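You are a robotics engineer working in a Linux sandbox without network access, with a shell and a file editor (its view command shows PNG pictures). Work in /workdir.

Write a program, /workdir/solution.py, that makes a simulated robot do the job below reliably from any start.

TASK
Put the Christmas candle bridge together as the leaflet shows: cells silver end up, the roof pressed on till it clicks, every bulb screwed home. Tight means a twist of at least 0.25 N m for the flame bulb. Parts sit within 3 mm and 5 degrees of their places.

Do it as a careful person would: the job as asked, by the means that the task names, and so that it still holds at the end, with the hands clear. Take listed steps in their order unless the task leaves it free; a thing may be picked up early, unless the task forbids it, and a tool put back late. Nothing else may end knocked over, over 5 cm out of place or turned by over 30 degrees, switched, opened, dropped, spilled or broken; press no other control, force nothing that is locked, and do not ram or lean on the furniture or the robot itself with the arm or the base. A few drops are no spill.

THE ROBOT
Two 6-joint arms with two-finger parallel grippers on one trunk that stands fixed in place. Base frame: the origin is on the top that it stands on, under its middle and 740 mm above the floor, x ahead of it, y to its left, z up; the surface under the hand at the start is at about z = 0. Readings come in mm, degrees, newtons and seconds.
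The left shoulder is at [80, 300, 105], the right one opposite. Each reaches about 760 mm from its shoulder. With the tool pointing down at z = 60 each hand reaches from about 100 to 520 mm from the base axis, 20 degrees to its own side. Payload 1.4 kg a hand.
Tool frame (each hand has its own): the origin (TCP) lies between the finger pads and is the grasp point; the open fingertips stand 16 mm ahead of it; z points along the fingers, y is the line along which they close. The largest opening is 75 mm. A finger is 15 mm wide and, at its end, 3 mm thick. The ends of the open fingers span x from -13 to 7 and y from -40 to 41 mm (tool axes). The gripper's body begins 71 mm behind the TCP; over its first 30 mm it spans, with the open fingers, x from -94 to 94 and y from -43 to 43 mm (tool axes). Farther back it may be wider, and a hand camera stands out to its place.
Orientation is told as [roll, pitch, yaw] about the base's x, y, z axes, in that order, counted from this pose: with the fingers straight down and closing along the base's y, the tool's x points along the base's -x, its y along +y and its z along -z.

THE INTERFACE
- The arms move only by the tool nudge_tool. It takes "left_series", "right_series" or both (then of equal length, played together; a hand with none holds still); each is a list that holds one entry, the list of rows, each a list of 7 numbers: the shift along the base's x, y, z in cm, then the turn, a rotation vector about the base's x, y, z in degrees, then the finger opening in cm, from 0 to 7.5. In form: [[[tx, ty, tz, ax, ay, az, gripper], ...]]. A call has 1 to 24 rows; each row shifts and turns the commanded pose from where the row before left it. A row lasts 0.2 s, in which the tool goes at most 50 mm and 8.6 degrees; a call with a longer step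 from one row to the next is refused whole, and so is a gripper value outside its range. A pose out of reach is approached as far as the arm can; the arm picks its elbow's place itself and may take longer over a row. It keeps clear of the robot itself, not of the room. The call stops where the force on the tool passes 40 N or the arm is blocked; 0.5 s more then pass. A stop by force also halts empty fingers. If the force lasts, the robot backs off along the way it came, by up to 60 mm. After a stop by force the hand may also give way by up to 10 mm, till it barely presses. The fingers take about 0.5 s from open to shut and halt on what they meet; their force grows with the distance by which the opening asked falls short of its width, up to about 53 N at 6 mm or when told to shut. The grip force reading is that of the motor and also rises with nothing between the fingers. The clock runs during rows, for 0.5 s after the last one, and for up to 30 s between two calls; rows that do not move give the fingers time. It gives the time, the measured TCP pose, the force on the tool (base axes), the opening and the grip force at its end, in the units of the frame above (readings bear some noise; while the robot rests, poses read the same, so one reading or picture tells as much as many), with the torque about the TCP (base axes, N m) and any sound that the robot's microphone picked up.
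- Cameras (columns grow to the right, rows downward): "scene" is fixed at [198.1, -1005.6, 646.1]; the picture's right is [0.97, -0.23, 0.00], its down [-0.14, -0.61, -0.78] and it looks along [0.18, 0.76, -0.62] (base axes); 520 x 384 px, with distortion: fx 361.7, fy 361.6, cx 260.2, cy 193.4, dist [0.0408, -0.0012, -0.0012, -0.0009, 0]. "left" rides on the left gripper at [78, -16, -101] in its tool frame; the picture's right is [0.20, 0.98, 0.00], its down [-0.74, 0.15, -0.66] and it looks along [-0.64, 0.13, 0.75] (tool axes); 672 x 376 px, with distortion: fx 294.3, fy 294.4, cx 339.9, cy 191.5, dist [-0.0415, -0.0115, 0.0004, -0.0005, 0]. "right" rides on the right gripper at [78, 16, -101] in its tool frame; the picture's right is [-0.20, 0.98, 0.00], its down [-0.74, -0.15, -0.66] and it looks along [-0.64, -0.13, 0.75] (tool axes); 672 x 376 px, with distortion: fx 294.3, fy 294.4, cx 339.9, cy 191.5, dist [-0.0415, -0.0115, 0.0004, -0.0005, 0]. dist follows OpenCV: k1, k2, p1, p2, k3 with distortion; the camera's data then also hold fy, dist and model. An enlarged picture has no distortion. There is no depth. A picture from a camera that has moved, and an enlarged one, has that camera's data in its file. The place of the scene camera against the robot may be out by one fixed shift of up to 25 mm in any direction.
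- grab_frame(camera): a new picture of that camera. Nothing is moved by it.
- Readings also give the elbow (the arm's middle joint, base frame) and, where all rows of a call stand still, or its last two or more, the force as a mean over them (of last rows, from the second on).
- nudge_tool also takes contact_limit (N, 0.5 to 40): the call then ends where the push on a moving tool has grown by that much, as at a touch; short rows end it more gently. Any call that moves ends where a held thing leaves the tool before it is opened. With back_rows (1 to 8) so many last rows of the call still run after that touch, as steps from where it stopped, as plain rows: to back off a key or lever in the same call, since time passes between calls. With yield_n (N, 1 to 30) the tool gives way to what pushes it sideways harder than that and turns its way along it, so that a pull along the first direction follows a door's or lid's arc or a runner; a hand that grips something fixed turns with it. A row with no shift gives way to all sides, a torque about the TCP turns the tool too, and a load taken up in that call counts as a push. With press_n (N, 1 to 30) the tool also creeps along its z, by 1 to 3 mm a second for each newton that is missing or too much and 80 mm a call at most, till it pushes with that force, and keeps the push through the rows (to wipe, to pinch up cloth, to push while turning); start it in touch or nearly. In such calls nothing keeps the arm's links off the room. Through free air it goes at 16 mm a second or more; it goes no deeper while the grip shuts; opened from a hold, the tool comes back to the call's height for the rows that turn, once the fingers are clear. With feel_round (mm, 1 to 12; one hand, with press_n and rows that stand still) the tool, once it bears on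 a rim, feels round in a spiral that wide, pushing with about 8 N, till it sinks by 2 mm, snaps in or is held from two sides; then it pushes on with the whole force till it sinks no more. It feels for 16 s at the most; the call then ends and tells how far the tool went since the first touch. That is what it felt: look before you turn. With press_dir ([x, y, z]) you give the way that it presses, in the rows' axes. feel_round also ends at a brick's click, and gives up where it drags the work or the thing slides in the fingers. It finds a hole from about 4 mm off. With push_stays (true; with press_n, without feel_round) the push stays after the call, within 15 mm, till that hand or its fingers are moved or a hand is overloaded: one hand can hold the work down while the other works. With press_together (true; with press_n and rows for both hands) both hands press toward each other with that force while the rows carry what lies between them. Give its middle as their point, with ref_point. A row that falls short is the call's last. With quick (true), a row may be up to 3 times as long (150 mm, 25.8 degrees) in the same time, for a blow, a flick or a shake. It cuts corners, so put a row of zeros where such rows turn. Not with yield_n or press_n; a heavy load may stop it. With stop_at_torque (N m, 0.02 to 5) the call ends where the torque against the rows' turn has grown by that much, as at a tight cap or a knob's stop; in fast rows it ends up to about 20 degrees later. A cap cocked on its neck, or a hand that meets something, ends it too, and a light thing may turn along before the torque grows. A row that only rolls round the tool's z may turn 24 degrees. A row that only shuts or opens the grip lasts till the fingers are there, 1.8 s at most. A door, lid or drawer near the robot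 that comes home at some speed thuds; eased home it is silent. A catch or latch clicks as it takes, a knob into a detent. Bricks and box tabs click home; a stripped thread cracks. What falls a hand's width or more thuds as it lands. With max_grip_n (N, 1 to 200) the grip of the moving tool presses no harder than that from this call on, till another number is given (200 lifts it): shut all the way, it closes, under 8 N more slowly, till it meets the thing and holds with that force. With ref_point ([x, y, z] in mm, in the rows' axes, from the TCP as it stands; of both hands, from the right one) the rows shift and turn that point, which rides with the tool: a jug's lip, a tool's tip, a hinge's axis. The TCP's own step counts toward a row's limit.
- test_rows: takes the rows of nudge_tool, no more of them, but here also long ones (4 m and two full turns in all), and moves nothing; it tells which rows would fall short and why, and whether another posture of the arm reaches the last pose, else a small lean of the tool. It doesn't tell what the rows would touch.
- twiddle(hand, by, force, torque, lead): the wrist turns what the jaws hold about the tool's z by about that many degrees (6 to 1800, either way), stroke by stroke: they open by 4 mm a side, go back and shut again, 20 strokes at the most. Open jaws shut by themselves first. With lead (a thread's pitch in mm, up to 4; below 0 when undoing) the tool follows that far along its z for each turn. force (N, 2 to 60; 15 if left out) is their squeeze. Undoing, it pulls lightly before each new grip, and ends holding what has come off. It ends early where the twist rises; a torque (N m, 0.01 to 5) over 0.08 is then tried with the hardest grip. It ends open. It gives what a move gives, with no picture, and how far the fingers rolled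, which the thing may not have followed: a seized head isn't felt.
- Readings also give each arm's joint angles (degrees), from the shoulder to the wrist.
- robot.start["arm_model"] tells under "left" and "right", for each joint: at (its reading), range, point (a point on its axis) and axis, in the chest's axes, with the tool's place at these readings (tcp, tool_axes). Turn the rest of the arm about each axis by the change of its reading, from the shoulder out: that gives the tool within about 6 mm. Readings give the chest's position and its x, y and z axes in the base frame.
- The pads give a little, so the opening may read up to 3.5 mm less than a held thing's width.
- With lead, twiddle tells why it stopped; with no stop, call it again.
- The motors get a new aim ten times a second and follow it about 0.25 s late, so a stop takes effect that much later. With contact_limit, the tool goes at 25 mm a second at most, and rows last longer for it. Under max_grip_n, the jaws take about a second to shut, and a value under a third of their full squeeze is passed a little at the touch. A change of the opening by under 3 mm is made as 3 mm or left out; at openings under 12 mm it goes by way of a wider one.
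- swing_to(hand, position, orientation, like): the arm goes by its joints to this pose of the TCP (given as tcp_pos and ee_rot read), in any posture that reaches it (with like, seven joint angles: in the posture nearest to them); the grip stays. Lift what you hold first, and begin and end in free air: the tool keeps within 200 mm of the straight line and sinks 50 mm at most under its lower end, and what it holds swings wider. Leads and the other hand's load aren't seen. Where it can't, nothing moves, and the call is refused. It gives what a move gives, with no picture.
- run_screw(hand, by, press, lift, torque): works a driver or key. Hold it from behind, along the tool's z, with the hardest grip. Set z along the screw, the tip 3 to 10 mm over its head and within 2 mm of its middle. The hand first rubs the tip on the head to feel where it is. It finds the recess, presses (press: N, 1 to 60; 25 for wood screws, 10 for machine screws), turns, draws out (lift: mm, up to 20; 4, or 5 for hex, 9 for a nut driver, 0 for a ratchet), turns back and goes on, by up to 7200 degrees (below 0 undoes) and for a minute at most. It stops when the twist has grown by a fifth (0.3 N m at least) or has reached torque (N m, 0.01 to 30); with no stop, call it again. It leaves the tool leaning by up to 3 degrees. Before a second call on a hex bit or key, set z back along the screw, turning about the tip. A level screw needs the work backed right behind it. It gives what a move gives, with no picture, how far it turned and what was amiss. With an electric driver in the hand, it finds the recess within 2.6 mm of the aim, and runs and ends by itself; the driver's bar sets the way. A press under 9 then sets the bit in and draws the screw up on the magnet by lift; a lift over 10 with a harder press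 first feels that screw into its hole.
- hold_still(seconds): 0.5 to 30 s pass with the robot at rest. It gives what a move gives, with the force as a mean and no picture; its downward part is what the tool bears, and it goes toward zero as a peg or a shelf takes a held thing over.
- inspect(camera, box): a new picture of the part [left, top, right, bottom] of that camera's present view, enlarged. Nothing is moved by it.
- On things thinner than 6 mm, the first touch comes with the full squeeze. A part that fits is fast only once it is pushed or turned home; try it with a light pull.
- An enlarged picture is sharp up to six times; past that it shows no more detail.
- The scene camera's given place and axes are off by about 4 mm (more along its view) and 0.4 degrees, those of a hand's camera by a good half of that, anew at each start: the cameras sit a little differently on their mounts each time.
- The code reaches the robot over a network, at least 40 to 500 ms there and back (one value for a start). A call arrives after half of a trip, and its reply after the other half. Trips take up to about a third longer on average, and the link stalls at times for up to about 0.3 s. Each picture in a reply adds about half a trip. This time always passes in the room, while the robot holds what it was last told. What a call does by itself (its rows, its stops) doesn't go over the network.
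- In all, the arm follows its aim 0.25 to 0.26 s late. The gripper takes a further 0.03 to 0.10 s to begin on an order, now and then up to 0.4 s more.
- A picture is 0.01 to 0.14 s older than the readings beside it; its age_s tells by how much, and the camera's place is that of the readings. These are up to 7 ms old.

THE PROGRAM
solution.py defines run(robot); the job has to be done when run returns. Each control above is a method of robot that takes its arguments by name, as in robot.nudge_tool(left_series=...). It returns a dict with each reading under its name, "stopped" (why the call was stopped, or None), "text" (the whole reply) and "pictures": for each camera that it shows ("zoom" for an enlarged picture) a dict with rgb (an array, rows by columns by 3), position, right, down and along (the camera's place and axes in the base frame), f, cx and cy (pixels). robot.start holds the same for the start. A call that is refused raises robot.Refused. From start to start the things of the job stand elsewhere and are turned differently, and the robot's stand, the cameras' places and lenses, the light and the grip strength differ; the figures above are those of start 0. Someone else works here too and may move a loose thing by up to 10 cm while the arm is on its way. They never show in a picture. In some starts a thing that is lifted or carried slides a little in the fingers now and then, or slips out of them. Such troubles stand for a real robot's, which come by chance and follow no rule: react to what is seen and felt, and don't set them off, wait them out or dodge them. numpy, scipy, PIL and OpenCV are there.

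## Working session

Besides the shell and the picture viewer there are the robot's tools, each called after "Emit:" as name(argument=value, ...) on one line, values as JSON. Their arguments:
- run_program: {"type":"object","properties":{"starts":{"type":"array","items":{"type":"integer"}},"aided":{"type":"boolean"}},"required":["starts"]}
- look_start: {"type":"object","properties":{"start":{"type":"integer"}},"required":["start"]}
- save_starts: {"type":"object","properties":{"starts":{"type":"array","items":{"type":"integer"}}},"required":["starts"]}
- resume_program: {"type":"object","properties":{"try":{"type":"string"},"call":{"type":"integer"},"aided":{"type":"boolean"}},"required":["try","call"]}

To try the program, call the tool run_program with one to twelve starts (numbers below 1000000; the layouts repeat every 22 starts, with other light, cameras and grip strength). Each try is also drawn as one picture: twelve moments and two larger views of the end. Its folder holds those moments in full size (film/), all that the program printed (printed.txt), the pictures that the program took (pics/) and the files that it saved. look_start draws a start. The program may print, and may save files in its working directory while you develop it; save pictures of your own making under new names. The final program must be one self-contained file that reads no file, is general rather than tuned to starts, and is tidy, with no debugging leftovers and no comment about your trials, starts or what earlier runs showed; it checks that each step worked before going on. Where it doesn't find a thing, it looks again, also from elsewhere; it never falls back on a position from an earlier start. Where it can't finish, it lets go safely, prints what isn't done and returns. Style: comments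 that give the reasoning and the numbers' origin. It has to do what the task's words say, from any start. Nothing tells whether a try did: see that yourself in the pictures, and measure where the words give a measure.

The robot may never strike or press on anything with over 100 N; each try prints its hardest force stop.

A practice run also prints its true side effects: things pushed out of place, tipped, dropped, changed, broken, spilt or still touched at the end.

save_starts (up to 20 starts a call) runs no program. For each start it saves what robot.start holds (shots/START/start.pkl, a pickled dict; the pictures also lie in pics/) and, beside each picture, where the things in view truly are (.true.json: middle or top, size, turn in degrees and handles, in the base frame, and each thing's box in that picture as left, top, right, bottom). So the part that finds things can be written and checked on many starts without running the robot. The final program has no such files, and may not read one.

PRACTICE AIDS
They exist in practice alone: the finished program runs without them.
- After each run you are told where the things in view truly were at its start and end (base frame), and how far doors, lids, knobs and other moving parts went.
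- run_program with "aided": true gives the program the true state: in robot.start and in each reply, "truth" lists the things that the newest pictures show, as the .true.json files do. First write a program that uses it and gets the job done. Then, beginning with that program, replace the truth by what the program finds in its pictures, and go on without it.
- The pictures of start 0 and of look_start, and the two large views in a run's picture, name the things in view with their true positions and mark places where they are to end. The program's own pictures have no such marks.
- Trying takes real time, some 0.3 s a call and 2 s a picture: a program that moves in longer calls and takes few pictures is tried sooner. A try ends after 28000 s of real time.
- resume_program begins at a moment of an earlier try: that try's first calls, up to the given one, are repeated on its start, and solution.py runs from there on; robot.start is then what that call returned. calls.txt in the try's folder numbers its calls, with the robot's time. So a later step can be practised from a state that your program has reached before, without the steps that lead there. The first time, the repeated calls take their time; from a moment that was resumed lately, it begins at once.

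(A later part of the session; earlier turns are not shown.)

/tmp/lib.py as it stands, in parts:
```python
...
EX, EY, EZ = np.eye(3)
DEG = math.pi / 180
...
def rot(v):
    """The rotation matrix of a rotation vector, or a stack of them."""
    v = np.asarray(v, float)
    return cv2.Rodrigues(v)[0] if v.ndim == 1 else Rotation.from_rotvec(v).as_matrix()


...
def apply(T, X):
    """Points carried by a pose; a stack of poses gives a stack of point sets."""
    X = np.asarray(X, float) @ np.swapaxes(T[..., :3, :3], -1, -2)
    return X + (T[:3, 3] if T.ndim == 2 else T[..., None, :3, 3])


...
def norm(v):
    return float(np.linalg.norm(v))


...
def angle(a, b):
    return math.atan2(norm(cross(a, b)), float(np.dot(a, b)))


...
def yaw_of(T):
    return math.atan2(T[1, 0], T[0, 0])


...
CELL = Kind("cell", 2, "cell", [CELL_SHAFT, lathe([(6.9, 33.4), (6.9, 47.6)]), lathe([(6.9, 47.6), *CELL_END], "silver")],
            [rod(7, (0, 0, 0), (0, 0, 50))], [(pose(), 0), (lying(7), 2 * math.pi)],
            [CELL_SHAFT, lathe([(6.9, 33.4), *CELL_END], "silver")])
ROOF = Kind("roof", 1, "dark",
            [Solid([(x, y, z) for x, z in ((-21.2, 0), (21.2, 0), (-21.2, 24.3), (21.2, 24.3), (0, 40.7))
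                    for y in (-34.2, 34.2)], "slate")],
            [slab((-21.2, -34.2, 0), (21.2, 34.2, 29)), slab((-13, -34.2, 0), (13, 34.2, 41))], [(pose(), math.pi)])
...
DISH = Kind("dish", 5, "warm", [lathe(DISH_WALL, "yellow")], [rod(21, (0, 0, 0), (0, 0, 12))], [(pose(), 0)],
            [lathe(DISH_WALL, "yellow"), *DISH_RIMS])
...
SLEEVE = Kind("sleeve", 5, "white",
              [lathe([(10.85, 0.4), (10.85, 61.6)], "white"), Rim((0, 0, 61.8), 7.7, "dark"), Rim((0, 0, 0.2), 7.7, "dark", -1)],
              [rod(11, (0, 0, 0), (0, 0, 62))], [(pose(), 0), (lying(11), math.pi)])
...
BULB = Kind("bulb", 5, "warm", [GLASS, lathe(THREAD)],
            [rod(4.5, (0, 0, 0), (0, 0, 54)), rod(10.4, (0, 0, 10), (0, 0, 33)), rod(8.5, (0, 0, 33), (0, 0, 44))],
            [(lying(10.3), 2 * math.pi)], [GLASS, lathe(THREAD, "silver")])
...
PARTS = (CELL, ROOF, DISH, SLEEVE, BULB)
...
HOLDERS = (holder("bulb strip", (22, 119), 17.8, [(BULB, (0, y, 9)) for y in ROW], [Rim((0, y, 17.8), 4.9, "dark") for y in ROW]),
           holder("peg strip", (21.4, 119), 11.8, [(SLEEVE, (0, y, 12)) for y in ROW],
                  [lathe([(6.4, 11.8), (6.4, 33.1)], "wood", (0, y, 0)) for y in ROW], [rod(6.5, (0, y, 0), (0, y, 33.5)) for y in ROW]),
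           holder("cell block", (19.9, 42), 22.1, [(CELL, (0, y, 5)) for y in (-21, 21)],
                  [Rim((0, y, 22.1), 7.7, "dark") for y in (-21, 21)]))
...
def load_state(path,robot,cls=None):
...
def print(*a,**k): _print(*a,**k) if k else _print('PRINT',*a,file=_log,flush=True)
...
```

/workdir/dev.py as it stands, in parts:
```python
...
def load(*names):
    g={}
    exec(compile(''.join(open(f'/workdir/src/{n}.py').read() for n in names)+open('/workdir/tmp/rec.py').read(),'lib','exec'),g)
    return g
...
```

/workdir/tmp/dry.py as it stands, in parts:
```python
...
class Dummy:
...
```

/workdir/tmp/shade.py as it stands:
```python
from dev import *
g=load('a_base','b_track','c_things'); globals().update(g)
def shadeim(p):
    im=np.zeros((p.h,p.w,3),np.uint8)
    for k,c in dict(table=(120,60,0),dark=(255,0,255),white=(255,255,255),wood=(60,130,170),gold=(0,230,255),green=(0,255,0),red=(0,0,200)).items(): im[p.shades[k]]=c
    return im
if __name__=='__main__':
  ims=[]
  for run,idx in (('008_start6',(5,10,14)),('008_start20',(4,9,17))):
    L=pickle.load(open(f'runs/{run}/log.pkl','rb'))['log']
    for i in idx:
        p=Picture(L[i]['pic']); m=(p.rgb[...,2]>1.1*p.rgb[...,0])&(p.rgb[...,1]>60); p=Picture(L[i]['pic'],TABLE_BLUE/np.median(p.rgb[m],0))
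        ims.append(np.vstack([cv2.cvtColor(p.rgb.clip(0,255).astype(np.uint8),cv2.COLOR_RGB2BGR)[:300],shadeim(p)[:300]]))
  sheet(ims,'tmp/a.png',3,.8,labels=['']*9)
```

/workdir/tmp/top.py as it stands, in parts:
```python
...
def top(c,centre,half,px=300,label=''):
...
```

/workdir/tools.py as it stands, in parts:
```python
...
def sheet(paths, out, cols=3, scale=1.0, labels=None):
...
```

Emit:
run_program(starts=[22,25,26,27,28,29,30,31,32,33], aided=true)

```text
start 22: the program ran to its end; ended at 123 s after 58 calls; force stops 0; side effects: none; picture: runs/029_start22/film.png
truly, at the start (base frame, mm): drip dish middle [259.0, 197.0, 6.0], turned 6.0 degrees; candle sleeve middle [231.0, 22.0, 31.0], turned -140.0 degrees; drip dish middle [602.0, 72.0, 6.0], turned -150.0 degrees; candle sleeve middle [349.0, 116.0, 31.0], turned 28.0 degrees; drip dish middle [277.0, 119.0, 6.0], turned -6.0 degrees; candle sleeve middle [289.0, 69.0, 31.0], turned 10.0 degrees; candle sleeve middle [210.0, 101.0, 31.0], turned 149.0 degrees; drip dish middle [484.0, -174.0, 6.0], turned -148.0 degrees; candle sleeve middle [218.0, -77.0, 31.0], turned -45.0 degrees; green cell middle [472.0, -322.0, 25.0], turned 45.0 degrees; green cell middle [200.0, -475.0, 25.0], turned -53.0 degrees; flame bulb middle [349.0, -586.0, 10.0], turned 82.0 degrees; flame bulb middle [312.0, -457.0, 10.0], turned -82.0 degrees; flame bulb middle [171.0, -389.0, 10.0], turned -153.0 degrees; flame bulb middle [220.0, -535.0, 10.0], turned -28.0 degrees; flame bulb middle [326.0, -652.0, 10.0], turned -134.0 degrees
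truly, at the end (base frame, mm): drip dish middle [259.0, 197.0, 6.0], turned 6.0 degrees; candle sleeve middle [231.0, 22.0, 31.0], turned -140.0 degrees; drip dish middle [602.0, 72.0, 6.0], turned -150.0 degrees; candle sleeve middle [349.0, 116.0, 31.0], turned 28.0 degrees; drip dish middle [277.0, 119.0, 6.0], turned -6.0 degrees; candle sleeve middle [289.0, 69.0, 31.0], turned 10.0 degrees; drip dish middle [178.0, -178.0, 6.0], turned 67.0 degrees; candle sleeve middle [210.0, 101.0, 31.0], turned 149.0 degrees; drip dish middle [484.0, -174.0, 6.0], turned -148.0 degrees; green cell middle [472.0, -322.0, 25.0], turned 45.0 degrees; green cell middle [200.0, -475.0, 25.0], turned -53.0 degrees; flame bulb middle [349.0, -586.0, 10.0], turned 82.0 degrees; flame bulb middle [312.0, -457.0, 10.0], turned -82.0 degrees; flame bulb middle [171.0, -389.0, 10.0], turned -153.0 degrees; flame bulb middle [220.0, -535.0, 10.0], turned -28.0 degrees; flame bulb middle [326.0, -652.0, 10.0], turned -134.0 degrees
cell:2 roof:1 dish:5 sleeve:5 bulb:5 bulb strip:1 peg strip:1 cell block:1 calls 58

start 25: the program ran to its end; ended at 114 s after 63 calls; force stops 0; side effects: none; picture: runs/029_start25/film.png
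truly, at the start (base frame, mm): drip dish middle [551.0, 459.0, 6.0], turned 33.0 degrees; candle sleeve middle [314.0, 320.0, 31.0], turned 101.0 degrees; drip dish middle [523.0, 325.0, 6.0], turned -39.0 degrees; candle sleeve middle [278.0, 442.0, 31.0], turned -16.0 degrees; drip dish middle [213.0, 395.0, 6.0], turned 111.0 degrees; candle sleeve middle [452.0, 339.0, 31.0], turned 12.0 degrees; drip dish middle [113.0, 184.0, 6.0], turned -130.0 degrees; candle sleeve middle [269.0, 337.0, 31.0], turned -40.0 degrees; drip dish middle [260.0, 178.0, 6.0], turned 98.0 degrees; candle sleeve middle [339.0, 587.0, 31.0], turned -154.0 degrees; green cell middle [250.0, 129.0, 25.0], turned 110.0 degrees; green cell middle [323.0, -214.0, 25.0], turned -139.0 degrees; flame bulb middle [433.0, -127.0, 10.0], turned 118.0 degrees; flame bulb middle [443.0, -395.0, 10.0], turned 11.0 degrees; flame bulb middle [456.0, -319.0, 10.0], turned 125.0 degrees; flame bulb middle [290.0, -374.0, 10.0], turned 10.0 degrees
truly, at the end (base frame, mm): drip dish middle [551.0, 459.0, 6.0], turned 33.0 degrees; candle sleeve middle [314.0, 320.0, 31.0], turned 101.0 degrees; drip dish middle [523.0, 325.0, 6.0], turned -39.0 degrees; candle sleeve middle [278.0, 442.0, 31.0], turned -16.0 degrees; drip dish middle [213.0, 395.0, 6.0], turned 111.0 degrees; candle sleeve middle [452.0, 339.0, 31.0], turned 12.0 degrees; drip dish middle [113.0, 184.0, 6.0], turned -130.0 degrees; candle sleeve middle [269.0, 337.0, 31.0], turned -40.0 degrees; drip dish middle [260.0, 178.0, 6.0], turned 98.0 degrees; candle sleeve middle [339.0, 587.0, 31.0], turned -154.0 degrees; green cell middle [250.0, 129.0, 25.0], turned 110.0 degrees; green cell middle [323.0, -214.0, 25.0], turned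 -139.0 degrees; flame bulb middle [433.0, -127.0, 10.0], turned 118.0 degrees; flame bulb middle [443.0, -395.0, 10.0], turned 11.0 degrees; flame bulb middle [456.0, -319.0, 10.0], turned 125.0 degrees; flame bulb middle [290.0, -374.0, 10.0], turned 10.0 degrees
cell:2 roof:1 dish:5 sleeve:5 bulb:5 bulb strip:1 peg strip:1 cell block:1 calls 63

start 26: the program ran to its end; ended at 134 s after 62 calls; force stops 0; side effects: none; picture: runs/029_start26/film.png
truly, at the start (base frame, mm): drip dish middle [298.0, 95.0, 6.0], turned -79.0 degrees; candle sleeve middle [85.0, 86.0, 18.0], turned 48.0 degrees; drip dish middle [116.0, 73.0, 6.0], turned -66.0 degrees; candle sleeve middle [269.0, -77.0, 31.0], turned 164.0 degrees; drip dish middle [532.0, 161.0, 6.0], turned -167.0 degrees; candle sleeve middle [303.0, 25.0, 31.0], turned 104.0 degrees; drip dish middle [250.0, -255.0, 6.0], turned -18.0 degrees; candle sleeve middle [211.0, 85.0, 31.0], turned 180.0 degrees; drip dish middle [195.0, -135.0, 6.0], turned 73.0 degrees; candle sleeve middle [192.0, 9.0, 31.0], turned 84.0 degrees; green cell middle [194.0, -290.0, 25.0], turned 64.0 degrees; green cell middle [292.0, -593.0, 25.0], turned -108.0 degrees; flame bulb middle [463.0, -661.0, 10.0], turned 12.0 degrees; flame bulb middle [482.0, -471.0, 10.0], turned -117.0 degrees; flame bulb middle [178.0, -604.0, 10.0], turned 79.0 degrees; flame bulb middle [347.0, -538.0, 10.0], turned -114.0 degrees
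truly, at the end (base frame, mm): drip dish middle [298.0, 95.0, 6.0], turned -79.0 degrees; candle sleeve middle [85.0, 86.0, 18.0], turned 48.0 degrees; drip dish middle [116.0, 73.0, 6.0], turned -66.0 degrees; drip dish middle [532.0, 161.0, 6.0], turned -167.0 degrees; candle sleeve middle [303.0, 25.0, 31.0], turned 104.0 degrees; drip dish middle [250.0, -255.0, 6.0], turned -18.0 degrees; candle sleeve middle [211.0, 85.0, 31.0], turned 180.0 degrees; candle sleeve middle [192.0, 9.0, 31.0], turned 84.0 degrees; green cell middle [194.0, -290.0, 25.0], turned 64.0 degrees; green cell middle [292.0, -593.0, 25.0], turned -108.0 degrees; flame bulb middle [463.0, -661.0, 10.0], turned 12.0 degrees; flame bulb middle [482.0, -471.0, 10.0], turned -117.0 degrees; flame bulb middle [178.0, -604.0, 10.0], turned 79.0 degrees; flame bulb middle [347.0, -538.0, 10.0], turned -114.0 degrees; flame bulb middle [347.0, -706.0, 10.0], turned 100.0 degrees; cottage roof middle [219.0, -717.0, 21.0], turned 70.0 degrees
cell:2 roof:1 dish:5 sleeve:5 bulb:5 bulb strip:1 peg strip:1 cell block:1 calls 62

start 27: the program ran to its end; ended at 105 s after 46 calls; force stops 0; side effects: none; picture: runs/029_start27/film.png
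truly, at the start (base frame, mm): drip dish middle [299.0, 280.0, 6.0], turned -161.0 degrees; candle sleeve middle [565.0, 71.0, 31.0], turned -169.0 degrees; drip dish middle [76.0, 112.0, 6.0], turned -167.0 degrees; candle sleeve middle [281.0, -26.0, 31.0], turned -70.0 degrees; drip dish middle [465.0, 284.0, 6.0], turned -132.0 degrees; candle sleeve middle [375.0, 37.0, 43.0], turned -52.0 degrees; drip dish middle [570.0, 40.0, 6.0], turned -117.0 degrees; candle sleeve middle [375.0, 316.0, 31.0], turned 56.0 degrees; drip dish middle [223.0, 56.0, 6.0], turned -65.0 degrees; candle sleeve middle [229.0, 114.0, 31.0], turned 30.0 degrees; green cell middle [128.0, -111.0, 25.0], turned -48.0 degrees; green cell middle [246.0, -271.0, 25.0], turned -98.0 degrees; flame bulb middle [182.0, -379.0, 10.0], turned 45.0 degrees; flame bulb middle [377.0, -682.0, 10.0], turned -23.0 degrees; flame bulb middle [388.0, -741.0, 10.0], turned -162.0 degrees; flame bulb middle [319.0, -449.0, 10.0], turned 155.0 degrees
truly, at the end (base frame, mm): drip dish middle [299.0, 280.0, 6.0], turned -161.0 degrees; candle sleeve middle [565.0, 71.0, 31.0], turned -169.0 degrees; drip dish middle [76.0, 112.0, 6.0], turned -167.0 degrees; candle sleeve middle [281.0, -26.0, 31.0], turned -70.0 degrees; drip dish middle [465.0, 284.0, 6.0], turned -132.0 degrees; candle sleeve middle [375.0, 37.0, 43.0], turned -52.0 degrees; drip dish middle [570.0, 40.0, 6.0], turned -117.0 degrees; candle sleeve middle [375.0, 316.0, 31.0], turned 56.0 degrees; drip dish middle [223.0, 56.0, 6.0], turned -65.0 degrees; candle sleeve middle [229.0, 114.0, 31.0], turned 30.0 degrees; green cell middle [128.0, -111.0, 25.0], turned -48.0 degrees; green cell middle [246.0, -271.0, 25.0],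 turned -98.0 degrees; flame bulb middle [182.0, -379.0, 10.0], turned 45.0 degrees; flame bulb middle [377.0, -682.0, 10.0], turned -23.0 degrees; flame bulb middle [388.0, -741.0, 10.0], turned -162.0 degrees; flame bulb middle [319.0, -449.0, 10.0], turned 155.0 degrees
cell:2 roof:1 dish:5 sleeve:5 bulb:5 bulb strip:1 peg strip:1 cell block:1 calls 46

start 28: the program ran to its end; ended at 108 s after 51 calls; force stops 0; side effects: none; picture: runs/029_start28/film.png
truly, at the start (base frame, mm): drip dish middle [213.0, 450.0, 6.0], turned -1.0 degrees; candle sleeve middle [221.0, 396.0, 31.0], turned -154.0 degrees; drip dish middle [173.0, 58.0, 6.0], turned -112.0 degrees; candle sleeve middle [465.0, 291.0, 31.0], turned 160.0 degrees; drip dish middle [539.0, 110.0, 6.0], turned -63.0 degrees; candle sleeve middle [476.0, 207.0, 31.0], turned 107.0 degrees; drip dish middle [318.0, 248.0, 6.0], turned 131.0 degrees; candle sleeve middle [209.0, -15.0, 31.0], turned -143.0 degrees; candle sleeve middle [217.0, 302.0, 31.0], turned -135.0 degrees; green cell middle [201.0, -58.0, 25.0], turned 17.0 degrees; green cell middle [465.0, -294.0, 25.0], turned 86.0 degrees; flame bulb middle [356.0, -568.0, 10.0], turned -88.0 degrees; flame bulb middle [265.0, -462.0, 10.0], turned -151.0 degrees; flame bulb middle [461.0, -529.0, 10.0], turned 30.0 degrees; flame bulb middle [347.0, -416.0, 10.0], turned -125.0 degrees; flame bulb middle [222.0, -418.0, 10.0], turned 168.0 degrees
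truly, at the end (base frame, mm): drip dish middle [213.0, 450.0, 6.0], turned -1.0 degrees; candle sleeve middle [221.0, 396.0, 31.0], turned -154.0 degrees; drip dish middle [173.0, 58.0, 6.0], turned -112.0 degrees; candle sleeve middle [465.0, 291.0, 31.0], turned 160.0 degrees; drip dish middle [539.0, 110.0, 6.0], turned -63.0 degrees; candle sleeve middle [476.0, 207.0, 31.0], turned 107.0 degrees; drip dish middle [318.0, 248.0, 6.0], turned 131.0 degrees; candle sleeve middle [209.0, -15.0, 31.0], turned -143.0 degrees; drip dish middle [213.0, 188.0, 6.0], turned 73.0 degrees; candle sleeve middle [217.0, 302.0, 31.0], turned -135.0 degrees; green cell middle [201.0, -58.0, 25.0], turned 17.0 degrees; green cell middle [465.0, -294.0, 25.0], turned 86.0 degrees; flame bulb middle [356.0, -568.0, 10.0], turned -88.0 degrees; flame bulb middle [265.0, -462.0, 10.0], turned -151.0 degrees; flame bulb middle [461.0, -529.0, 10.0], turned 30.0 degrees; flame bulb middle [347.0, -416.0, 10.0], turned -125.0 degrees
cell:2 roof:1 dish:5 sleeve:5 bulb:5 bulb strip:1 peg strip:1 cell block:1 calls 51

start 29: the program ran to its end; ended at 119 s after 52 calls; force stops 0; side effects: none; picture: runs/029_start29/film.png
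truly, at the start (base frame, mm): drip dish middle [262.0, 169.0, 6.0], turned -91.0 degrees; candle sleeve middle [333.0, 53.0, 31.0], turned 41.0 degrees; drip dish middle [262.0, -260.0, 6.0], turned 167.0 degrees; candle sleeve middle [249.0, 94.0, 31.0], turned -99.0 degrees; drip dish middle [146.0, 130.0, 6.0], turned 51.0 degrees; candle sleeve middle [193.0, -89.0, 31.0], turned 73.0 degrees; drip dish middle [383.0, 239.0, 6.0], turned 56.0 degrees; candle sleeve middle [459.0, 156.0, 31.0], turned -178.0 degrees; drip dish middle [262.0, -75.0, 6.0], turned -87.0 degrees; candle sleeve middle [451.0, 75.0, 31.0], turned 133.0 degrees; green cell middle [188.0, -305.0, 25.0], turned -105.0 degrees; green cell middle [154.0, -429.0, 25.0], turned -136.0 degrees; flame bulb middle [301.0, -747.0, 10.0], turned -89.0 degrees; flame bulb middle [283.0, -628.0, 10.0], turned -42.0 degrees; flame bulb middle [445.0, -686.0, 10.0], turned -131.0 degrees; flame bulb middle [335.0, -540.0, 10.0], turned -40.0 degrees
truly, at the end (base frame, mm): drip dish middle [262.0, 169.0, 6.0], turned -91.0 degrees; candle sleeve middle [333.0, 53.0, 31.0], turned 41.0 degrees; drip dish middle [262.0, -260.0, 6.0], turned 167.0 degrees; candle sleeve middle [249.0, 94.0, 31.0], turned -99.0 degrees; drip dish middle [146.0, 130.0, 6.0], turned 51.0 degrees; candle sleeve middle [193.0, -89.0, 31.0], turned 73.0 degrees; drip dish middle [383.0, 239.0, 6.0], turned 56.0 degrees; candle sleeve middle [459.0, 156.0, 31.0], turned -178.0 degrees; drip dish middle [262.0, -75.0, 6.0], turned -87.0 degrees; candle sleeve middle [451.0, 75.0, 31.0], turned 133.0 degrees; green cell middle [188.0, -305.0, 25.0], turned -105.0 degrees; green cell middle [154.0, -429.0, 25.0], turned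 -136.0 degrees; flame bulb middle [301.0, -747.0, 10.0], turned -89.0 degrees; flame bulb middle [283.0, -628.0, 10.0], turned -42.0 degrees; flame bulb middle [445.0, -686.0, 10.0], turned -131.0 degrees; flame bulb middle [335.0, -540.0, 10.0], turned -40.0 degrees
cell:2 roof:1 dish:5 sleeve:5 bulb:5 bulb strip:0 peg strip:2 cell block:1 calls 52

start 30: the program ran to its end; ended at 124 s after 46 calls; force stops 0; side effects: none; picture: runs/029_start30/film.png
truly, at the start (base frame, mm): drip dish middle [605.0, 270.0, 6.0], turned 52.0 degrees; candle sleeve middle [379.0, 400.0, 31.0], turned -76.0 degrees; drip dish middle [289.0, 434.0, 6.0], turned 103.0 degrees; candle sleeve middle [450.0, 135.0, 10.0], turned -96.0 degrees; drip dish middle [288.0, 239.0, 6.0], turned 76.0 degrees; candle sleeve middle [206.0, 78.0, 31.0], turned -171.0 degrees; drip dish middle [93.0, 68.0, 6.0], turned -72.0 degrees; candle sleeve middle [187.0, 397.0, 31.0], turned -52.0 degrees; drip dish middle [245.0, 20.0, 6.0], turned 113.0 degrees; candle sleeve middle [169.0, 253.0, 31.0], turned 65.0 degrees; flame bulb middle [413.0, -595.0, 10.0], turned -63.0 degrees; flame bulb middle [450.0, -466.0, 10.0], turned -25.0 degrees; flame bulb middle [464.0, -561.0, 10.0], turned -169.0 degrees; flame bulb middle [339.0, -351.0, 10.0], turned -77.0 degrees; flame bulb middle [480.0, -378.0, 10.0], turned -1.0 degrees; cottage roof middle [308.0, -551.0, 21.0], turned 5.0 degrees
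truly, at the end (base frame, mm): drip dish middle [605.0, 270.0, 6.0], turned 52.0 degrees; candle sleeve middle [379.0, 400.0, 31.0], turned -76.0 degrees; drip dish middle [289.0, 434.0, 6.0], turned 103.0 degrees; candle sleeve middle [450.0, 135.0, 10.0], turned -96.0 degrees; candle sleeve middle [206.0, 78.0, 31.0], turned -171.0 degrees; drip dish middle [93.0, 68.0, 6.0], turned -72.0 degrees; candle sleeve middle [187.0, 397.0, 31.0], turned -52.0 degrees; drip dish middle [245.0, 20.0, 6.0], turned 113.0 degrees; candle sleeve middle [169.0, 253.0, 31.0], turned 65.0 degrees; green cell middle [197.0, -84.0, 25.0], turned -2.0 degrees; green cell middle [162.0, -225.0, 25.0], turned 139.0 degrees; flame bulb middle [413.0, -595.0, 10.0], turned -63.0 degrees; flame bulb middle [450.0, -466.0, 10.0], turned -25.0 degrees; flame bulb middle [464.0, -561.0, 10.0], turned -169.0 degrees; flame bulb middle [480.0, -378.0, 10.0], turned -1.0 degrees; cottage roof middle [308.0, -551.0, 21.0], turned 5.0 degrees
cell:2 roof:1 dish:5 sleeve:5 bulb:5 bulb strip:1 peg strip:1 cell block:1 calls 46

start 31: the program ran to its end; ended at 110 s after 49 calls; force stops 0; side effects: none; picture: runs/029_start31/film.png
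truly, at the start (base frame, mm): drip dish middle [228.0, 145.0, 6.0], turned -114.0 degrees; candle sleeve middle [259.0, -148.0, 31.0], turned 33.0 degrees; drip dish middle [591.0, -10.0, 6.0], turned 115.0 degrees; candle sleeve middle [451.0, 122.0, 10.0], turned 93.0 degrees; drip dish middle [493.0, 167.0, 6.0], turned -149.0 degrees; candle sleeve middle [468.0, 65.0, 31.0], turned -85.0 degrees; drip dish middle [214.0, -332.0, 6.0], turned 167.0 degrees; candle sleeve middle [259.0, -214.0, 31.0], turned -180.0 degrees; drip dish middle [234.0, -18.0, 6.0], turned 133.0 degrees; candle sleeve middle [257.0, 81.0, 31.0], turned -23.0 degrees; green cell middle [182.0, -246.0, 25.0], turned -50.0 degrees; green cell middle [207.0, -413.0, 25.0], turned -139.0 degrees; flame bulb middle [195.0, -598.0, 10.0], turned 159.0 degrees; flame bulb middle [203.0, -539.0, 10.0], turned 104.0 degrees; flame bulb middle [286.0, -365.0, 10.0], turned 80.0 degrees; flame bulb middle [487.0, -693.0, 10.0], turned -66.0 degrees
truly, at the end (base frame, mm): drip dish middle [228.0, 145.0, 6.0], turned -114.0 degrees; candle sleeve middle [259.0, -148.0, 31.0], turned 33.0 degrees; drip dish middle [591.0, -10.0, 6.0], turned 115.0 degrees; candle sleeve middle [451.0, 122.0, 10.0], turned 93.0 degrees; drip dish middle [493.0, 167.0, 6.0], turned -149.0 degrees; candle sleeve middle [468.0, 65.0, 31.0], turned -85.0 degrees; drip dish middle [214.0, -332.0, 6.0], turned 167.0 degrees; candle sleeve middle [259.0, -214.0, 31.0], turned -180.0 degrees; drip dish middle [234.0, -18.0, 6.0], turned 133.0 degrees; candle sleeve middle [257.0, 81.0, 31.0], turned -23.0 degrees; green cell middle [182.0, -246.0, 25.0], turned -50.0 degrees; green cell middle [207.0, -413.0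, 25.0], turned -139.0 degrees; flame bulb middle [195.0, -598.0, 10.0], turned 159.0 degrees; flame bulb middle [203.0, -539.0, 10.0], turned 104.0 degrees; flame bulb middle [286.0, -365.0, 10.0], turned 80.0 degrees; flame bulb middle [487.0, -693.0, 10.0], turned -66.0 degrees
cell:2 roof:1 dish:5 sleeve:5 bulb:5 bulb strip:1 peg strip:1 cell block:1 calls 49

start 32: the program ran to its end; ended at 89 s after 49 calls; force stops 0; side effects: none; picture: runs/029_start32/film.png
truly, at the start (base frame, mm): drip dish middle [461.0, 279.0, 6.0], turned 3.0 degrees; candle sleeve middle [274.0, 538.0, 31.0], turned -128.0 degrees; drip dish middle [193.0, 572.0, 6.0], turned 5.0 degrees; candle sleeve middle [367.0, 256.0, 23.0], turned -36.0 degrees; drip dish middle [160.0, 197.0, 6.0], turned 125.0 degrees; candle sleeve middle [212.0, 423.0, 31.0], turned 172.0 degrees; drip dish middle [258.0, 295.0, 6.0], turned -4.0 degrees; candle sleeve middle [255.0, 110.0, 19.0], turned 79.0 degrees; drip dish middle [223.0, 106.0, 6.0], turned -118.0 degrees; candle sleeve middle [433.0, 494.0, 31.0], turned 43.0 degrees; green cell middle [201.0, -309.0, 25.0], turned -72.0 degrees; flame bulb middle [277.0, -376.0, 10.0], turned -21.0 degrees; flame bulb middle [365.0, -486.0, 10.0], turned 177.0 degrees; flame bulb middle [319.0, -410.0, 10.0], turned 30.0 degrees; flame bulb middle [441.0, -462.0, 10.0], turned -81.0 degrees; flame bulb middle [466.0, -389.0, 10.0], turned 8.0 degrees
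truly, at the end (base frame, mm): candle sleeve middle [274.0, 538.0, 31.0], turned -128.0 degrees; candle sleeve middle [367.0, 256.0, 23.0], turned -36.0 degrees; drip dish middle [160.0, 197.0, 6.0], turned 125.0 degrees; candle sleeve middle [212.0, 423.0, 31.0], turned 172.0 degrees; drip dish middle [258.0, 295.0, 6.0], turned -4.0 degrees; candle sleeve middle [255.0, 110.0, 19.0], turned 79.0 degrees; drip dish middle [223.0, 106.0, 6.0], turned -118.0 degrees; green cell middle [201.0, -309.0, 25.0], turned -72.0 degrees; flame bulb middle [277.0, -376.0, 10.0], turned -21.0 degrees; flame bulb middle [365.0, -486.0, 10.0], turned 177.0 degrees; flame bulb middle [319.0, -410.0, 10.0], turned 30.0 degrees; flame bulb middle [441.0, -462.0, 10.0], turned -81.0 degrees; flame bulb middle [466.0, -389.0, 10.0], turned 8.0 degrees; cottage roof middle [163.0, -92.0, 21.0], turned 8.0 degrees; cell holder middle [255.0, -130.0, 11.0], turned -90.0 degrees; bridge base middle [376.0, 50.0, 77.0], turned -90.0 degrees
cell:2 roof:1 dish:5 sleeve:5 bulb:5 bulb strip:1 peg strip:1 cell block:1 calls 49

start 33: the program ran to its end; ended at 144 s after 54 calls; force stops 0; side effects: none; picture: runs/029_start33/film.png
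truly, at the start (base frame, mm): drip dish middle [343.0, 276.0, 6.0], turned -79.0 degrees; candle sleeve middle [378.0, -64.0, 43.0], turned 112.0 degrees; drip dish middle [284.0, 147.0, 6.0], turned 67.0 degrees; candle sleeve middle [486.0, -186.0, 31.0], turned -71.0 degrees; drip dish middle [251.0, -122.0, 6.0], turned 66.0 degrees; candle sleeve middle [436.0, 2.0, 31.0], turned 140.0 degrees; drip dish middle [183.0, -42.0, 6.0], turned 158.0 degrees; candle sleeve middle [265.0, 77.0, 43.0], turned -100.0 degrees; drip dish middle [261.0, 61.0, 6.0], turned 123.0 degrees; green cell middle [167.0, -306.0, 25.0], turned -30.0 degrees; green cell middle [255.0, -785.0, 25.0], turned 177.0 degrees; flame bulb middle [347.0, -687.0, 10.0], turned 155.0 degrees; flame bulb middle [435.0, -547.0, 10.0], turned 133.0 degrees; flame bulb middle [264.0, -720.0, 10.0], turned 9.0 degrees; flame bulb middle [263.0, -606.0, 10.0], turned 112.0 degrees; flame bulb middle [409.0, -588.0, 10.0], turned 117.0 degrees
truly, at the end (base frame, mm): drip dish middle [343.0, 276.0, 6.0], turned -79.0 degrees; candle sleeve middle [378.0, -64.0, 43.0], turned 112.0 degrees; drip dish middle [284.0, 147.0, 6.0], turned 67.0 degrees; candle sleeve middle [486.0, -186.0, 31.0], turned -71.0 degrees; drip dish middle [251.0, -122.0, 6.0], turned 66.0 degrees; candle sleeve middle [436.0, 2.0, 31.0], turned 140.0 degrees; drip dish middle [183.0, -42.0, 6.0], turned 158.0 degrees; candle sleeve middle [265.0, 77.0, 43.0], turned -100.0 degrees; drip dish middle [261.0, 61.0, 6.0], turned 123.0 degrees; candle sleeve middle [276.0, -63.0, 31.0], turned 27.0 degrees; green cell middle [167.0, -306.0, 25.0], turned -30.0 degrees; green cell middle [255.0, -785.0, 25.0], turned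 177.0 degrees; flame bulb middle [347.0, -687.0, 10.0], turned 155.0 degrees; flame bulb middle [435.0, -547.0, 10.0], turned 133.0 degrees; flame bulb middle [264.0, -720.0, 10.0], turned 9.0 degrees; flame bulb middle [263.0, -606.0, 10.0], turned 112.0 degrees
cell:2 roof:1 dish:5 sleeve:5 bulb:5 bulb strip:0 peg strip:1 cell block:1 calls 54
```

```bash
cd /workdir; mkdir -p old/states; mv states/* old/states/; for d in runs/028_* runs/029_*; do s=${d##*start}; cp $d/state*.pkl states/s$((s-22)).pkl; done; ls states
```

```text
s0.pkl
s1.pkl
s10.pkl
s11.pkl
s12.pkl
s13.pkl
s14.pkl
s15.pkl
s16.pkl
s17.pkl
s18.pkl
s19.pkl
s2.pkl
s20.pkl
s21.pkl
s3.pkl
s4.pkl
s5.pkl
s6.pkl
s7.pkl
s8.pkl
s9.pkl
```

```bash
cd /workdir; cat > tmp/cmp.py <<'EOF'
from rs import *
import glob,pickle
names={'candle sleeve':SLEEVE,'drip dish':DISH,'flame bulb':BULB,'green cell':CELL,'cottage roof':ROOF,'bulb holder':HOLDERS[0],'sleeve holder':HOLDERS[1],'cell holder':HOLDERS[2]}
def cmp(c,truth):
    U={}
    for (n,x),t in truth.items():
        if n in names and not any(n==m and norm(np.array(x)-y)<8 for m,y in U): U[n,x]=t
    P=[];out=[]
    for (n,x),t in U.items():
        k=names[n]; m=sorted([(norm(apply(u.T,k.centre)-x),u) for u in c.things if u.kind is k],key=lambda a:a[0])
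        if m and m[0][0]<45: P.append((np.array(x),apply(m[0][1].T,k.centre),m[0][1],t))
        else: out.append(f'MISSING {n} {x}')
    Q=[p for p in P if p[2].kind in PARTS]
    A=np.array([p[0] for p in Q]); B=np.array([p[1] for p in Q]); R=Rotation.align_vectors((A-A.mean(0))*(1,1,0),(B-B.mean(0))*(1,1,0))[0].as_matrix(); R=rot(EZ*yaw_of(R))
    f=lambda X:(X-B.mean(0)*(1,1,0))@R.T+A.mean(0)*(1,1,0)
    for x,b,u,t in P:
        e=f(b)-x; tilt=angle(u.T[:3,2],EZ)/DEG
        if norm(e)>3 or abs(min(tilt,180-tilt)-min(t['tilt'],180-t['tilt']))>6: out.append(f'{u.kind.name}@{x[:2].astype(int).tolist()} e{e.round().astype(int).tolist()} t{tilt:.0f}/{t["tilt"]} n{u.sightings}')
    out+=[f'EXTRA {t.kind.name} n{t.sightings} {f(apply(t.T,t.kind.centre)).round().tolist()}' for t in c.things if t is not c.bridge and not any(t is p[2] for p in P)]
    return out
if __name__=='__main__':
  for d in sorted(sum([glob.glob(f'runs/{r}_*') for r in sys.argv[1:]],[]),key=lambda d:int(d.split('start')[1])):
    s=int(d.split('start')[1]); c=load_state(sorted(glob.glob(d+'/state*.pkl'),key=lambda f:int(f.split('state')[1][:-4]))[0],Dummy(0),Job); D=pickle.load(open(d+'/log.pkl','rb'))
    print(s,s%22,' | '.join(cmp(c,D['truth'])))
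EOF
./py tmp/cmp.py 028 029
```

```text
22 0 EXTRA peg strip n8 [390.0, 146.0, 17.0] | EXTRA bulb strip n4 [390.0, -544.0, 9.0] | EXTRA cell block n6 [255.0, -380.0, 11.0]
23 1 EXTRA roof n7 [315.0, -570.0, 20.0] | EXTRA bulb strip n5 [390.0, -644.0, 9.0] | EXTRA peg strip n10 [373.0, 54.0, 17.0] | EXTRA cell block n8 [169.0, -464.0, 11.0] | EXTRA bulb n3 [286.0, -696.0, 10.0]
24 2 EXTRA bulb strip n10 [382.0, -337.0, 9.0] | EXTRA peg strip n10 [390.0, 345.0, 17.0] | EXTRA cell block n10 [255.0, -180.0, 11.0]
25 3 EXTRA roof n8 [198.0, -254.0, 20.0] | EXTRA bulb n5 [210.0, -163.0, 10.0] | EXTRA bulb strip n11 [390.0, -245.0, 9.0] | EXTRA peg strip n10 [350.0, 426.0, 17.0] | EXTRA cell block n8 [255.0, -79.0, 11.0]
26 4 EXTRA peg strip n12 [390.0, 45.0, 17.0] | EXTRA bulb n6 [347.0, -705.0, 10.0] | EXTRA cell block n6 [255.0, -480.0, 11.0] | EXTRA roof n3 [219.0, -716.0, 20.0] | EXTRA bulb strip n4 [390.0, -644.0, 9.0]
27 5 EXTRA bulb strip n9 [390.0, -497.0, 9.0] | EXTRA roof n8 [482.0, -459.0, 20.0] | EXTRA cell block n4 [255.0, -380.0, 11.0] | EXTRA peg strip n5 [390.0, 146.0, 17.0]
28 6 dish@[213, 450] e[0, -1, -3] t1/0 n3 | bulb@[356, -568] e[-1, 7, 0] t90/90 n4 | EXTRA bulb strip n9 [388.0, -394.0, 9.0] | EXTRA cell block n7 [255.0, -230.0, 11.0] | EXTRA peg strip n7 [391.0, 295.0, 17.0] | EXTRA roof n6 [184.0, -257.0, 21.0]
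29 7 dish@[383, 239] e[1, 1, -5] t2/0 n5 | bulb@[445, -686] e[0, -1, -3] t93/90 n5 | EXTRA peg strip n8 [391.0, -646.0, 17.0] | EXTRA peg strip n11 [390.0, 46.0, 17.0] | EXTRA bulb n5 [387.0, -820.0, 6.0] | EXTRA cell block n6 [255.0, -480.0, 11.0] | EXTRA roof n3 [126.0, -557.0, 20.0]
30 8 dish@[93, 68] e[-1, 1, -4] t2/0 n5 | EXTRA bulb strip n8 [390.0, -445.0, 9.0] | EXTRA cell block n6 [255.0, -280.0, 11.0] | EXTRA peg strip n7 [393.0, 228.0, 17.0]
31 9 EXTRA cell block n10 [255.0, -480.0, 11.0] | EXTRA peg strip n6 [391.0, 26.0, 17.0] | EXTRA bulb strip n3 [390.0, -645.0, 9.0]
32 10 dish@[193, 572] e[-1, 2, -4] t3/0 n3 | EXTRA peg strip n8 [371.0, 406.0, 17.0] | EXTRA bulb strip n6 [390.0, -295.0, 9.0]
33 11 dish@[343, 276] e[0, 0, -3] t3/0 n4 | EXTRA cell block n7 [255.0, -480.0, 11.0] | EXTRA peg strip n7 [390.0, 46.0, 17.0] | EXTRA bulb strip n2 [383.0, -636.0, 9.0] | EXTRA roof n3 [91.0, -602.0, 21.0]
34 12 EXTRA cell block n6 [255.0, -280.0, 11.0] | EXTRA bulb n5 [480.0, -459.0, 11.0] | EXTRA peg strip n7 [385.0, 261.0, 17.0] | EXTRA bulb strip n6 [390.0, -444.0, 9.0] | EXTRA roof n3 [240.0, -386.0, 21.0]
35 13 EXTRA bulb n5 [447.0, -600.0, 10.0] | EXTRA peg strip n6 [392.0, -545.0, 17.0] | EXTRA cell block n7 [255.0, -380.0, 11.0] | EXTRA roof n3 [362.0, -716.0, 20.0] | EXTRA peg strip n5 [397.0, 133.0, 17.0]
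36 14 EXTRA cell block n15 [255.0, -180.0, 11.0] | EXTRA cell n1 [276.0, 52.0, 11.0] | EXTRA peg strip n12 [390.0, 344.0, 17.0] | EXTRA bulb strip n12 [390.0, -344.0, 9.0] | EXTRA roof n7 [274.0, -366.0, 20.0]
37 15 EXTRA bulb n1 [394.0, -66.0, 6.0] | EXTRA cell block n7 [255.0, -480.0, 11.0] | EXTRA bulb strip n4 [390.0, -645.0, 9.0] | EXTRA peg strip n7 [391.0, 46.0, 17.0] | EXTRA roof n3 [93.0, -542.0, 20.0] | EXTRA dish n1 [317.0, -1007.0, 5.0]
38 16 EXTRA cell block n5 [255.0, -180.0, 11.0] | EXTRA bulb strip n6 [390.0, -344.0, 9.0]
39 17 
40 18 EXTRA cell block n10 [255.0, -80.0, 11.0] | EXTRA bulb strip n7 [390.0, -244.0, 9.0] | EXTRA roof n3 [249.0, -298.0, 20.0] | EXTRA peg strip n4 [391.0, 446.0, 17.0]
41 19 EXTRA cell block n12 [255.0, -180.0, 11.0] | EXTRA bulb strip n6 [415.0, -337.0, 9.0] | EXTRA peg strip n7 [390.0, 345.0, 17.0]
42 20 EXTRA peg strip n18 [173.0, 25.0, 17.0] | EXTRA bulb strip n23 [632.0, -407.0, 9.0] | EXTRA dish n2 [726.0, -521.0, 10.0] | EXTRA cell block n20 [449.0, -442.0, 11.0] | EXTRA roof n3 [569.0, -603.0, 20.0]
43 21 EXTRA cell block n7 [255.0, -480.0, 11.0] | EXTRA bulb n3 [477.0, -735.0, 12.0] | EXTRA bulb strip n4 [390.0, -644.0, 9.0] | EXTRA peg strip n1 [470.0, 83.0, 17.0] | EXTRA roof n3 [197.0, -738.0, 20.0]
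```

```bash
cd /workdir; (./py tmp/plan1.py 0 1 2 3 4 5 6 7 8 9 10 > /tmp/p1.txt 2>&1 &) ; ./py tmp/plan1.py 11 12 13 14 15 16 17 18 19 20 21 > /tmp/p2.txt 2>&1; sleep 20; cat /tmp/p1.txt /tmp/p2.txt | cut -c1-700
```

```text
0 7s d3 r15 2+1 | [r-85 0] | [Er131 0]
1 13s [sleever-20 0] | [l-75 0 sk11] | b5 r90 1+3 | [r-45 0] | [Er-164 0] | [Er-90 3]
2 10s [sleevel-55 0] | [r-110 1] | b4 r75 3+1 | [Er126 1]
3 5s [r-75 0] | [r-110 2]
4 15s [l15 0] | [sleever-55 1] | [r-95 0] | [r125 0] | [Er-90 0] | [Er-165 0]
5 11s [l-15 0] | [r-50 0] | [r115 0] | [r105 0] | [r-50 0 sk12]
6 8s [r-85 0] | [r-95 0] | bulb 3 FAIL [[355.0, -387.0, 10.0]]
7 8s b5 r85 1+2 | [r105 0] | [r-45 0] | [Er-90 0]
8 7s [l-55 0] | b5 r90 1+3 | b2 r95 0+3 | b4 r95 0+3 | [r-75 0]
9 16s [l5 0] | [r-50 0] | [r-100 0] | [r105 0] | [r-95 0] | [r125 0] | [r-105 0]
10 11s [sleevel-55 1] | [l120 0] | [r-70 0]
11 13s d4 r50 0+3 | [sleever-55 0] | b1 r85 3+2 | [r-70 0] | [r-95 0] | [r-45 1] | bulb 3 FAIL [[382.0, -567.0, 10.0]]
12 10s dish 3 FAIL [[80.0, 171.0, -0.0]] | s3 l80 2+3 | b5 r80 3+1 | [r-75 0] | [r-80 0] | [r-80 0]
13 14s [l5 0] | s3 l80 0+3 | [r-95 0] | [r105 0] | [r-75 0] | [Er131 0] | [Er-77 1]
14 13s [l-45 inf sk12] | b5 r90 0+3 | [r-80 0] | [r-70 0] | [r95 0 sk32]
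15 7s b1 r85 2+2 | [r-85 0] | [r140 1] | [r-45 2] | [r130 2]
16 9s d3 l20 0+3 | [l-5 0] | b2 r90 0+3 | [r-90 0] | [r-80 0]
17 10s [l-30 0] | sleeve 3 FAIL [[103.0, 204.0, 0.0]] | [Er155 0] | [Er80 0] | [r115 inf sk32]
18 10s [l-15 0] | [l-55 0] | [r-95 1] | [Er-90 2]
19 7s [l-55 0] | b4 r95 0+3 | [r-95 3]
20 12s tf r45 0+4 | [l-20 1] | sleeve 3 FAIL [[103.0, -187.0, 0.0]] | [r-65 0] | bulb 2 FAIL [[728.0, -581.0, 10.0], [749.0, -404.0, 11.0], [656.0, -374.0, 10.0]] | bulb 4 FAIL [[728.0, -581.0, 10.0], [749.0, -404.0, 11.0], [656.0, -374.0, 10.0]] | bulb 3 FAIL [[728.0, -581.0, 10.0], [749.0, -404.0, 11.0], [656.0, -374.0, 10.0]]
21 9s [r-95 0] | [r-90 0] | [r-45 0]
```

```bash
cd /workdir; cat > tmp/top2.py <<'EOF'
from top import *
def top2(c,centre,half,px=300,label=''):
    im=top(c,centre,half,px,label); k=px/2/half
    f=lambda X:np.c_[px/2-(X[:,1]-centre[1])*k,px/2-(X[:,0]-centre[0])*k]
    for h in c.hands:
        F=h.base[:3,3]
        for (a,b),col in (((40,106),(0,160,0)),((52,128),(0,140,255))):
            cv2.polylines(im,[f(F[:2]+np.array([(a,b),(-a,b),(-a,-b),(a,-b)])).round().astype(np.int32)],True,col,1)
        for r in (50,72): cv2.circle(im,tuple(f(F[None])[0].round().astype(int).tolist()),int(r*k),(0,0,255),1)
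    cv2.circle(im,tuple(f(np.array([[-12,0.]]))[0].round().astype(int).tolist()),int(58*k),(0,0,255),1)
    return im
if __name__=='__main__':
    ims=[]; L=eval(sys.argv[1])
    for s,X,h in L:
        c=load_state(f'states/s{s}.pkl',Dummy(0),Planner); ims.append(top2(c,X,h))
    sheet(ims,'tmp/a.png',4,1,labels=[str(l[0]) for l in L])
EOF
./py tmp/top2.py "[(6,(355,-387),90),(11,(382,-567),90),(12,(80,171),110),(17,(103,204),110),(20,(103,-187),130),(20,(700,-450),180),(14,(287,59),90),(17,(422,-713),110)]"
```

```text
(no output)
```

View /workdir/tmp/a.png

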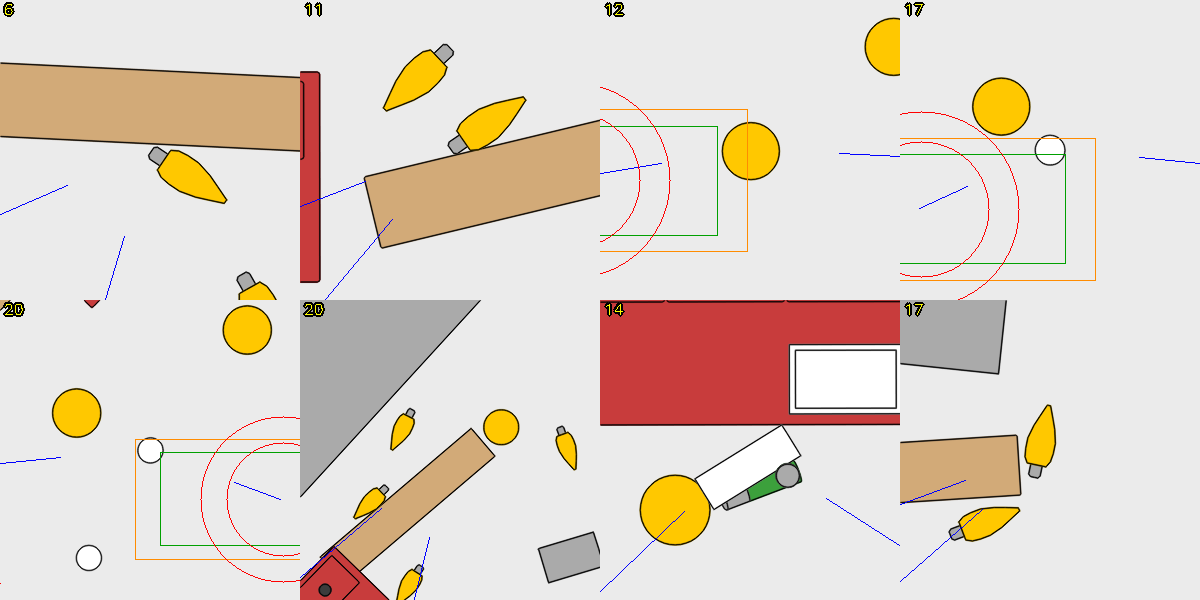

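```bash
cd /workdir; cat > tmp/seeat.py <<'EOF'
from rs import *
import glob,json
def seeat(run,X,n=4,size=120,px=300):
    X=np.array(X,float); L=[]
    for f in sorted(glob.glob(f'runs/{run}/pics/*.json')):
        if 'true' in f or 'scene' in f or 'zoom' in f: continue
        d=json.load(open(f)); R=np.array([d['right'],d['down'],d['along']]); C=R@(X-d['position'])
        if C[2]<50: continue
        u,v=d['f']*C[0]/C[2]+d['cx'],d['f']*C[1]/C[2]+d['cy']
        if 40<u<632 and 40<v<300: L.append((norm(C),f,u,v,d['f']/C[2]))
    ims=[]
    for dist,f,u,v,s in sorted(L)[:n]:
        k=px/2/(size*s); ims.append(cv2.warpAffine(cv2.imread(f[:-5]+'.png'),np.array([[k,0,px/2-k*u],[0,k,px/2-k*v]]),(px,px),flags=cv2.INTER_CUBIC))
    return ims
if __name__=='__main__':
    ims=[]
    for run,X in eval(sys.argv[1]): ims+=seeat(run,X)
    sheet(ims,'tmp/a.png',4,1)
EOF
ls runs/028_start39/pics | head -5; ./py tmp/seeat.py "[('028_start39',(108,203,20)),('028_start42',(105,-189,20)),('028_start34',(82,169,10))]"
```

```text
000_left.json
000_left.png
000_right.json
000_right.png
000_scene.json
```

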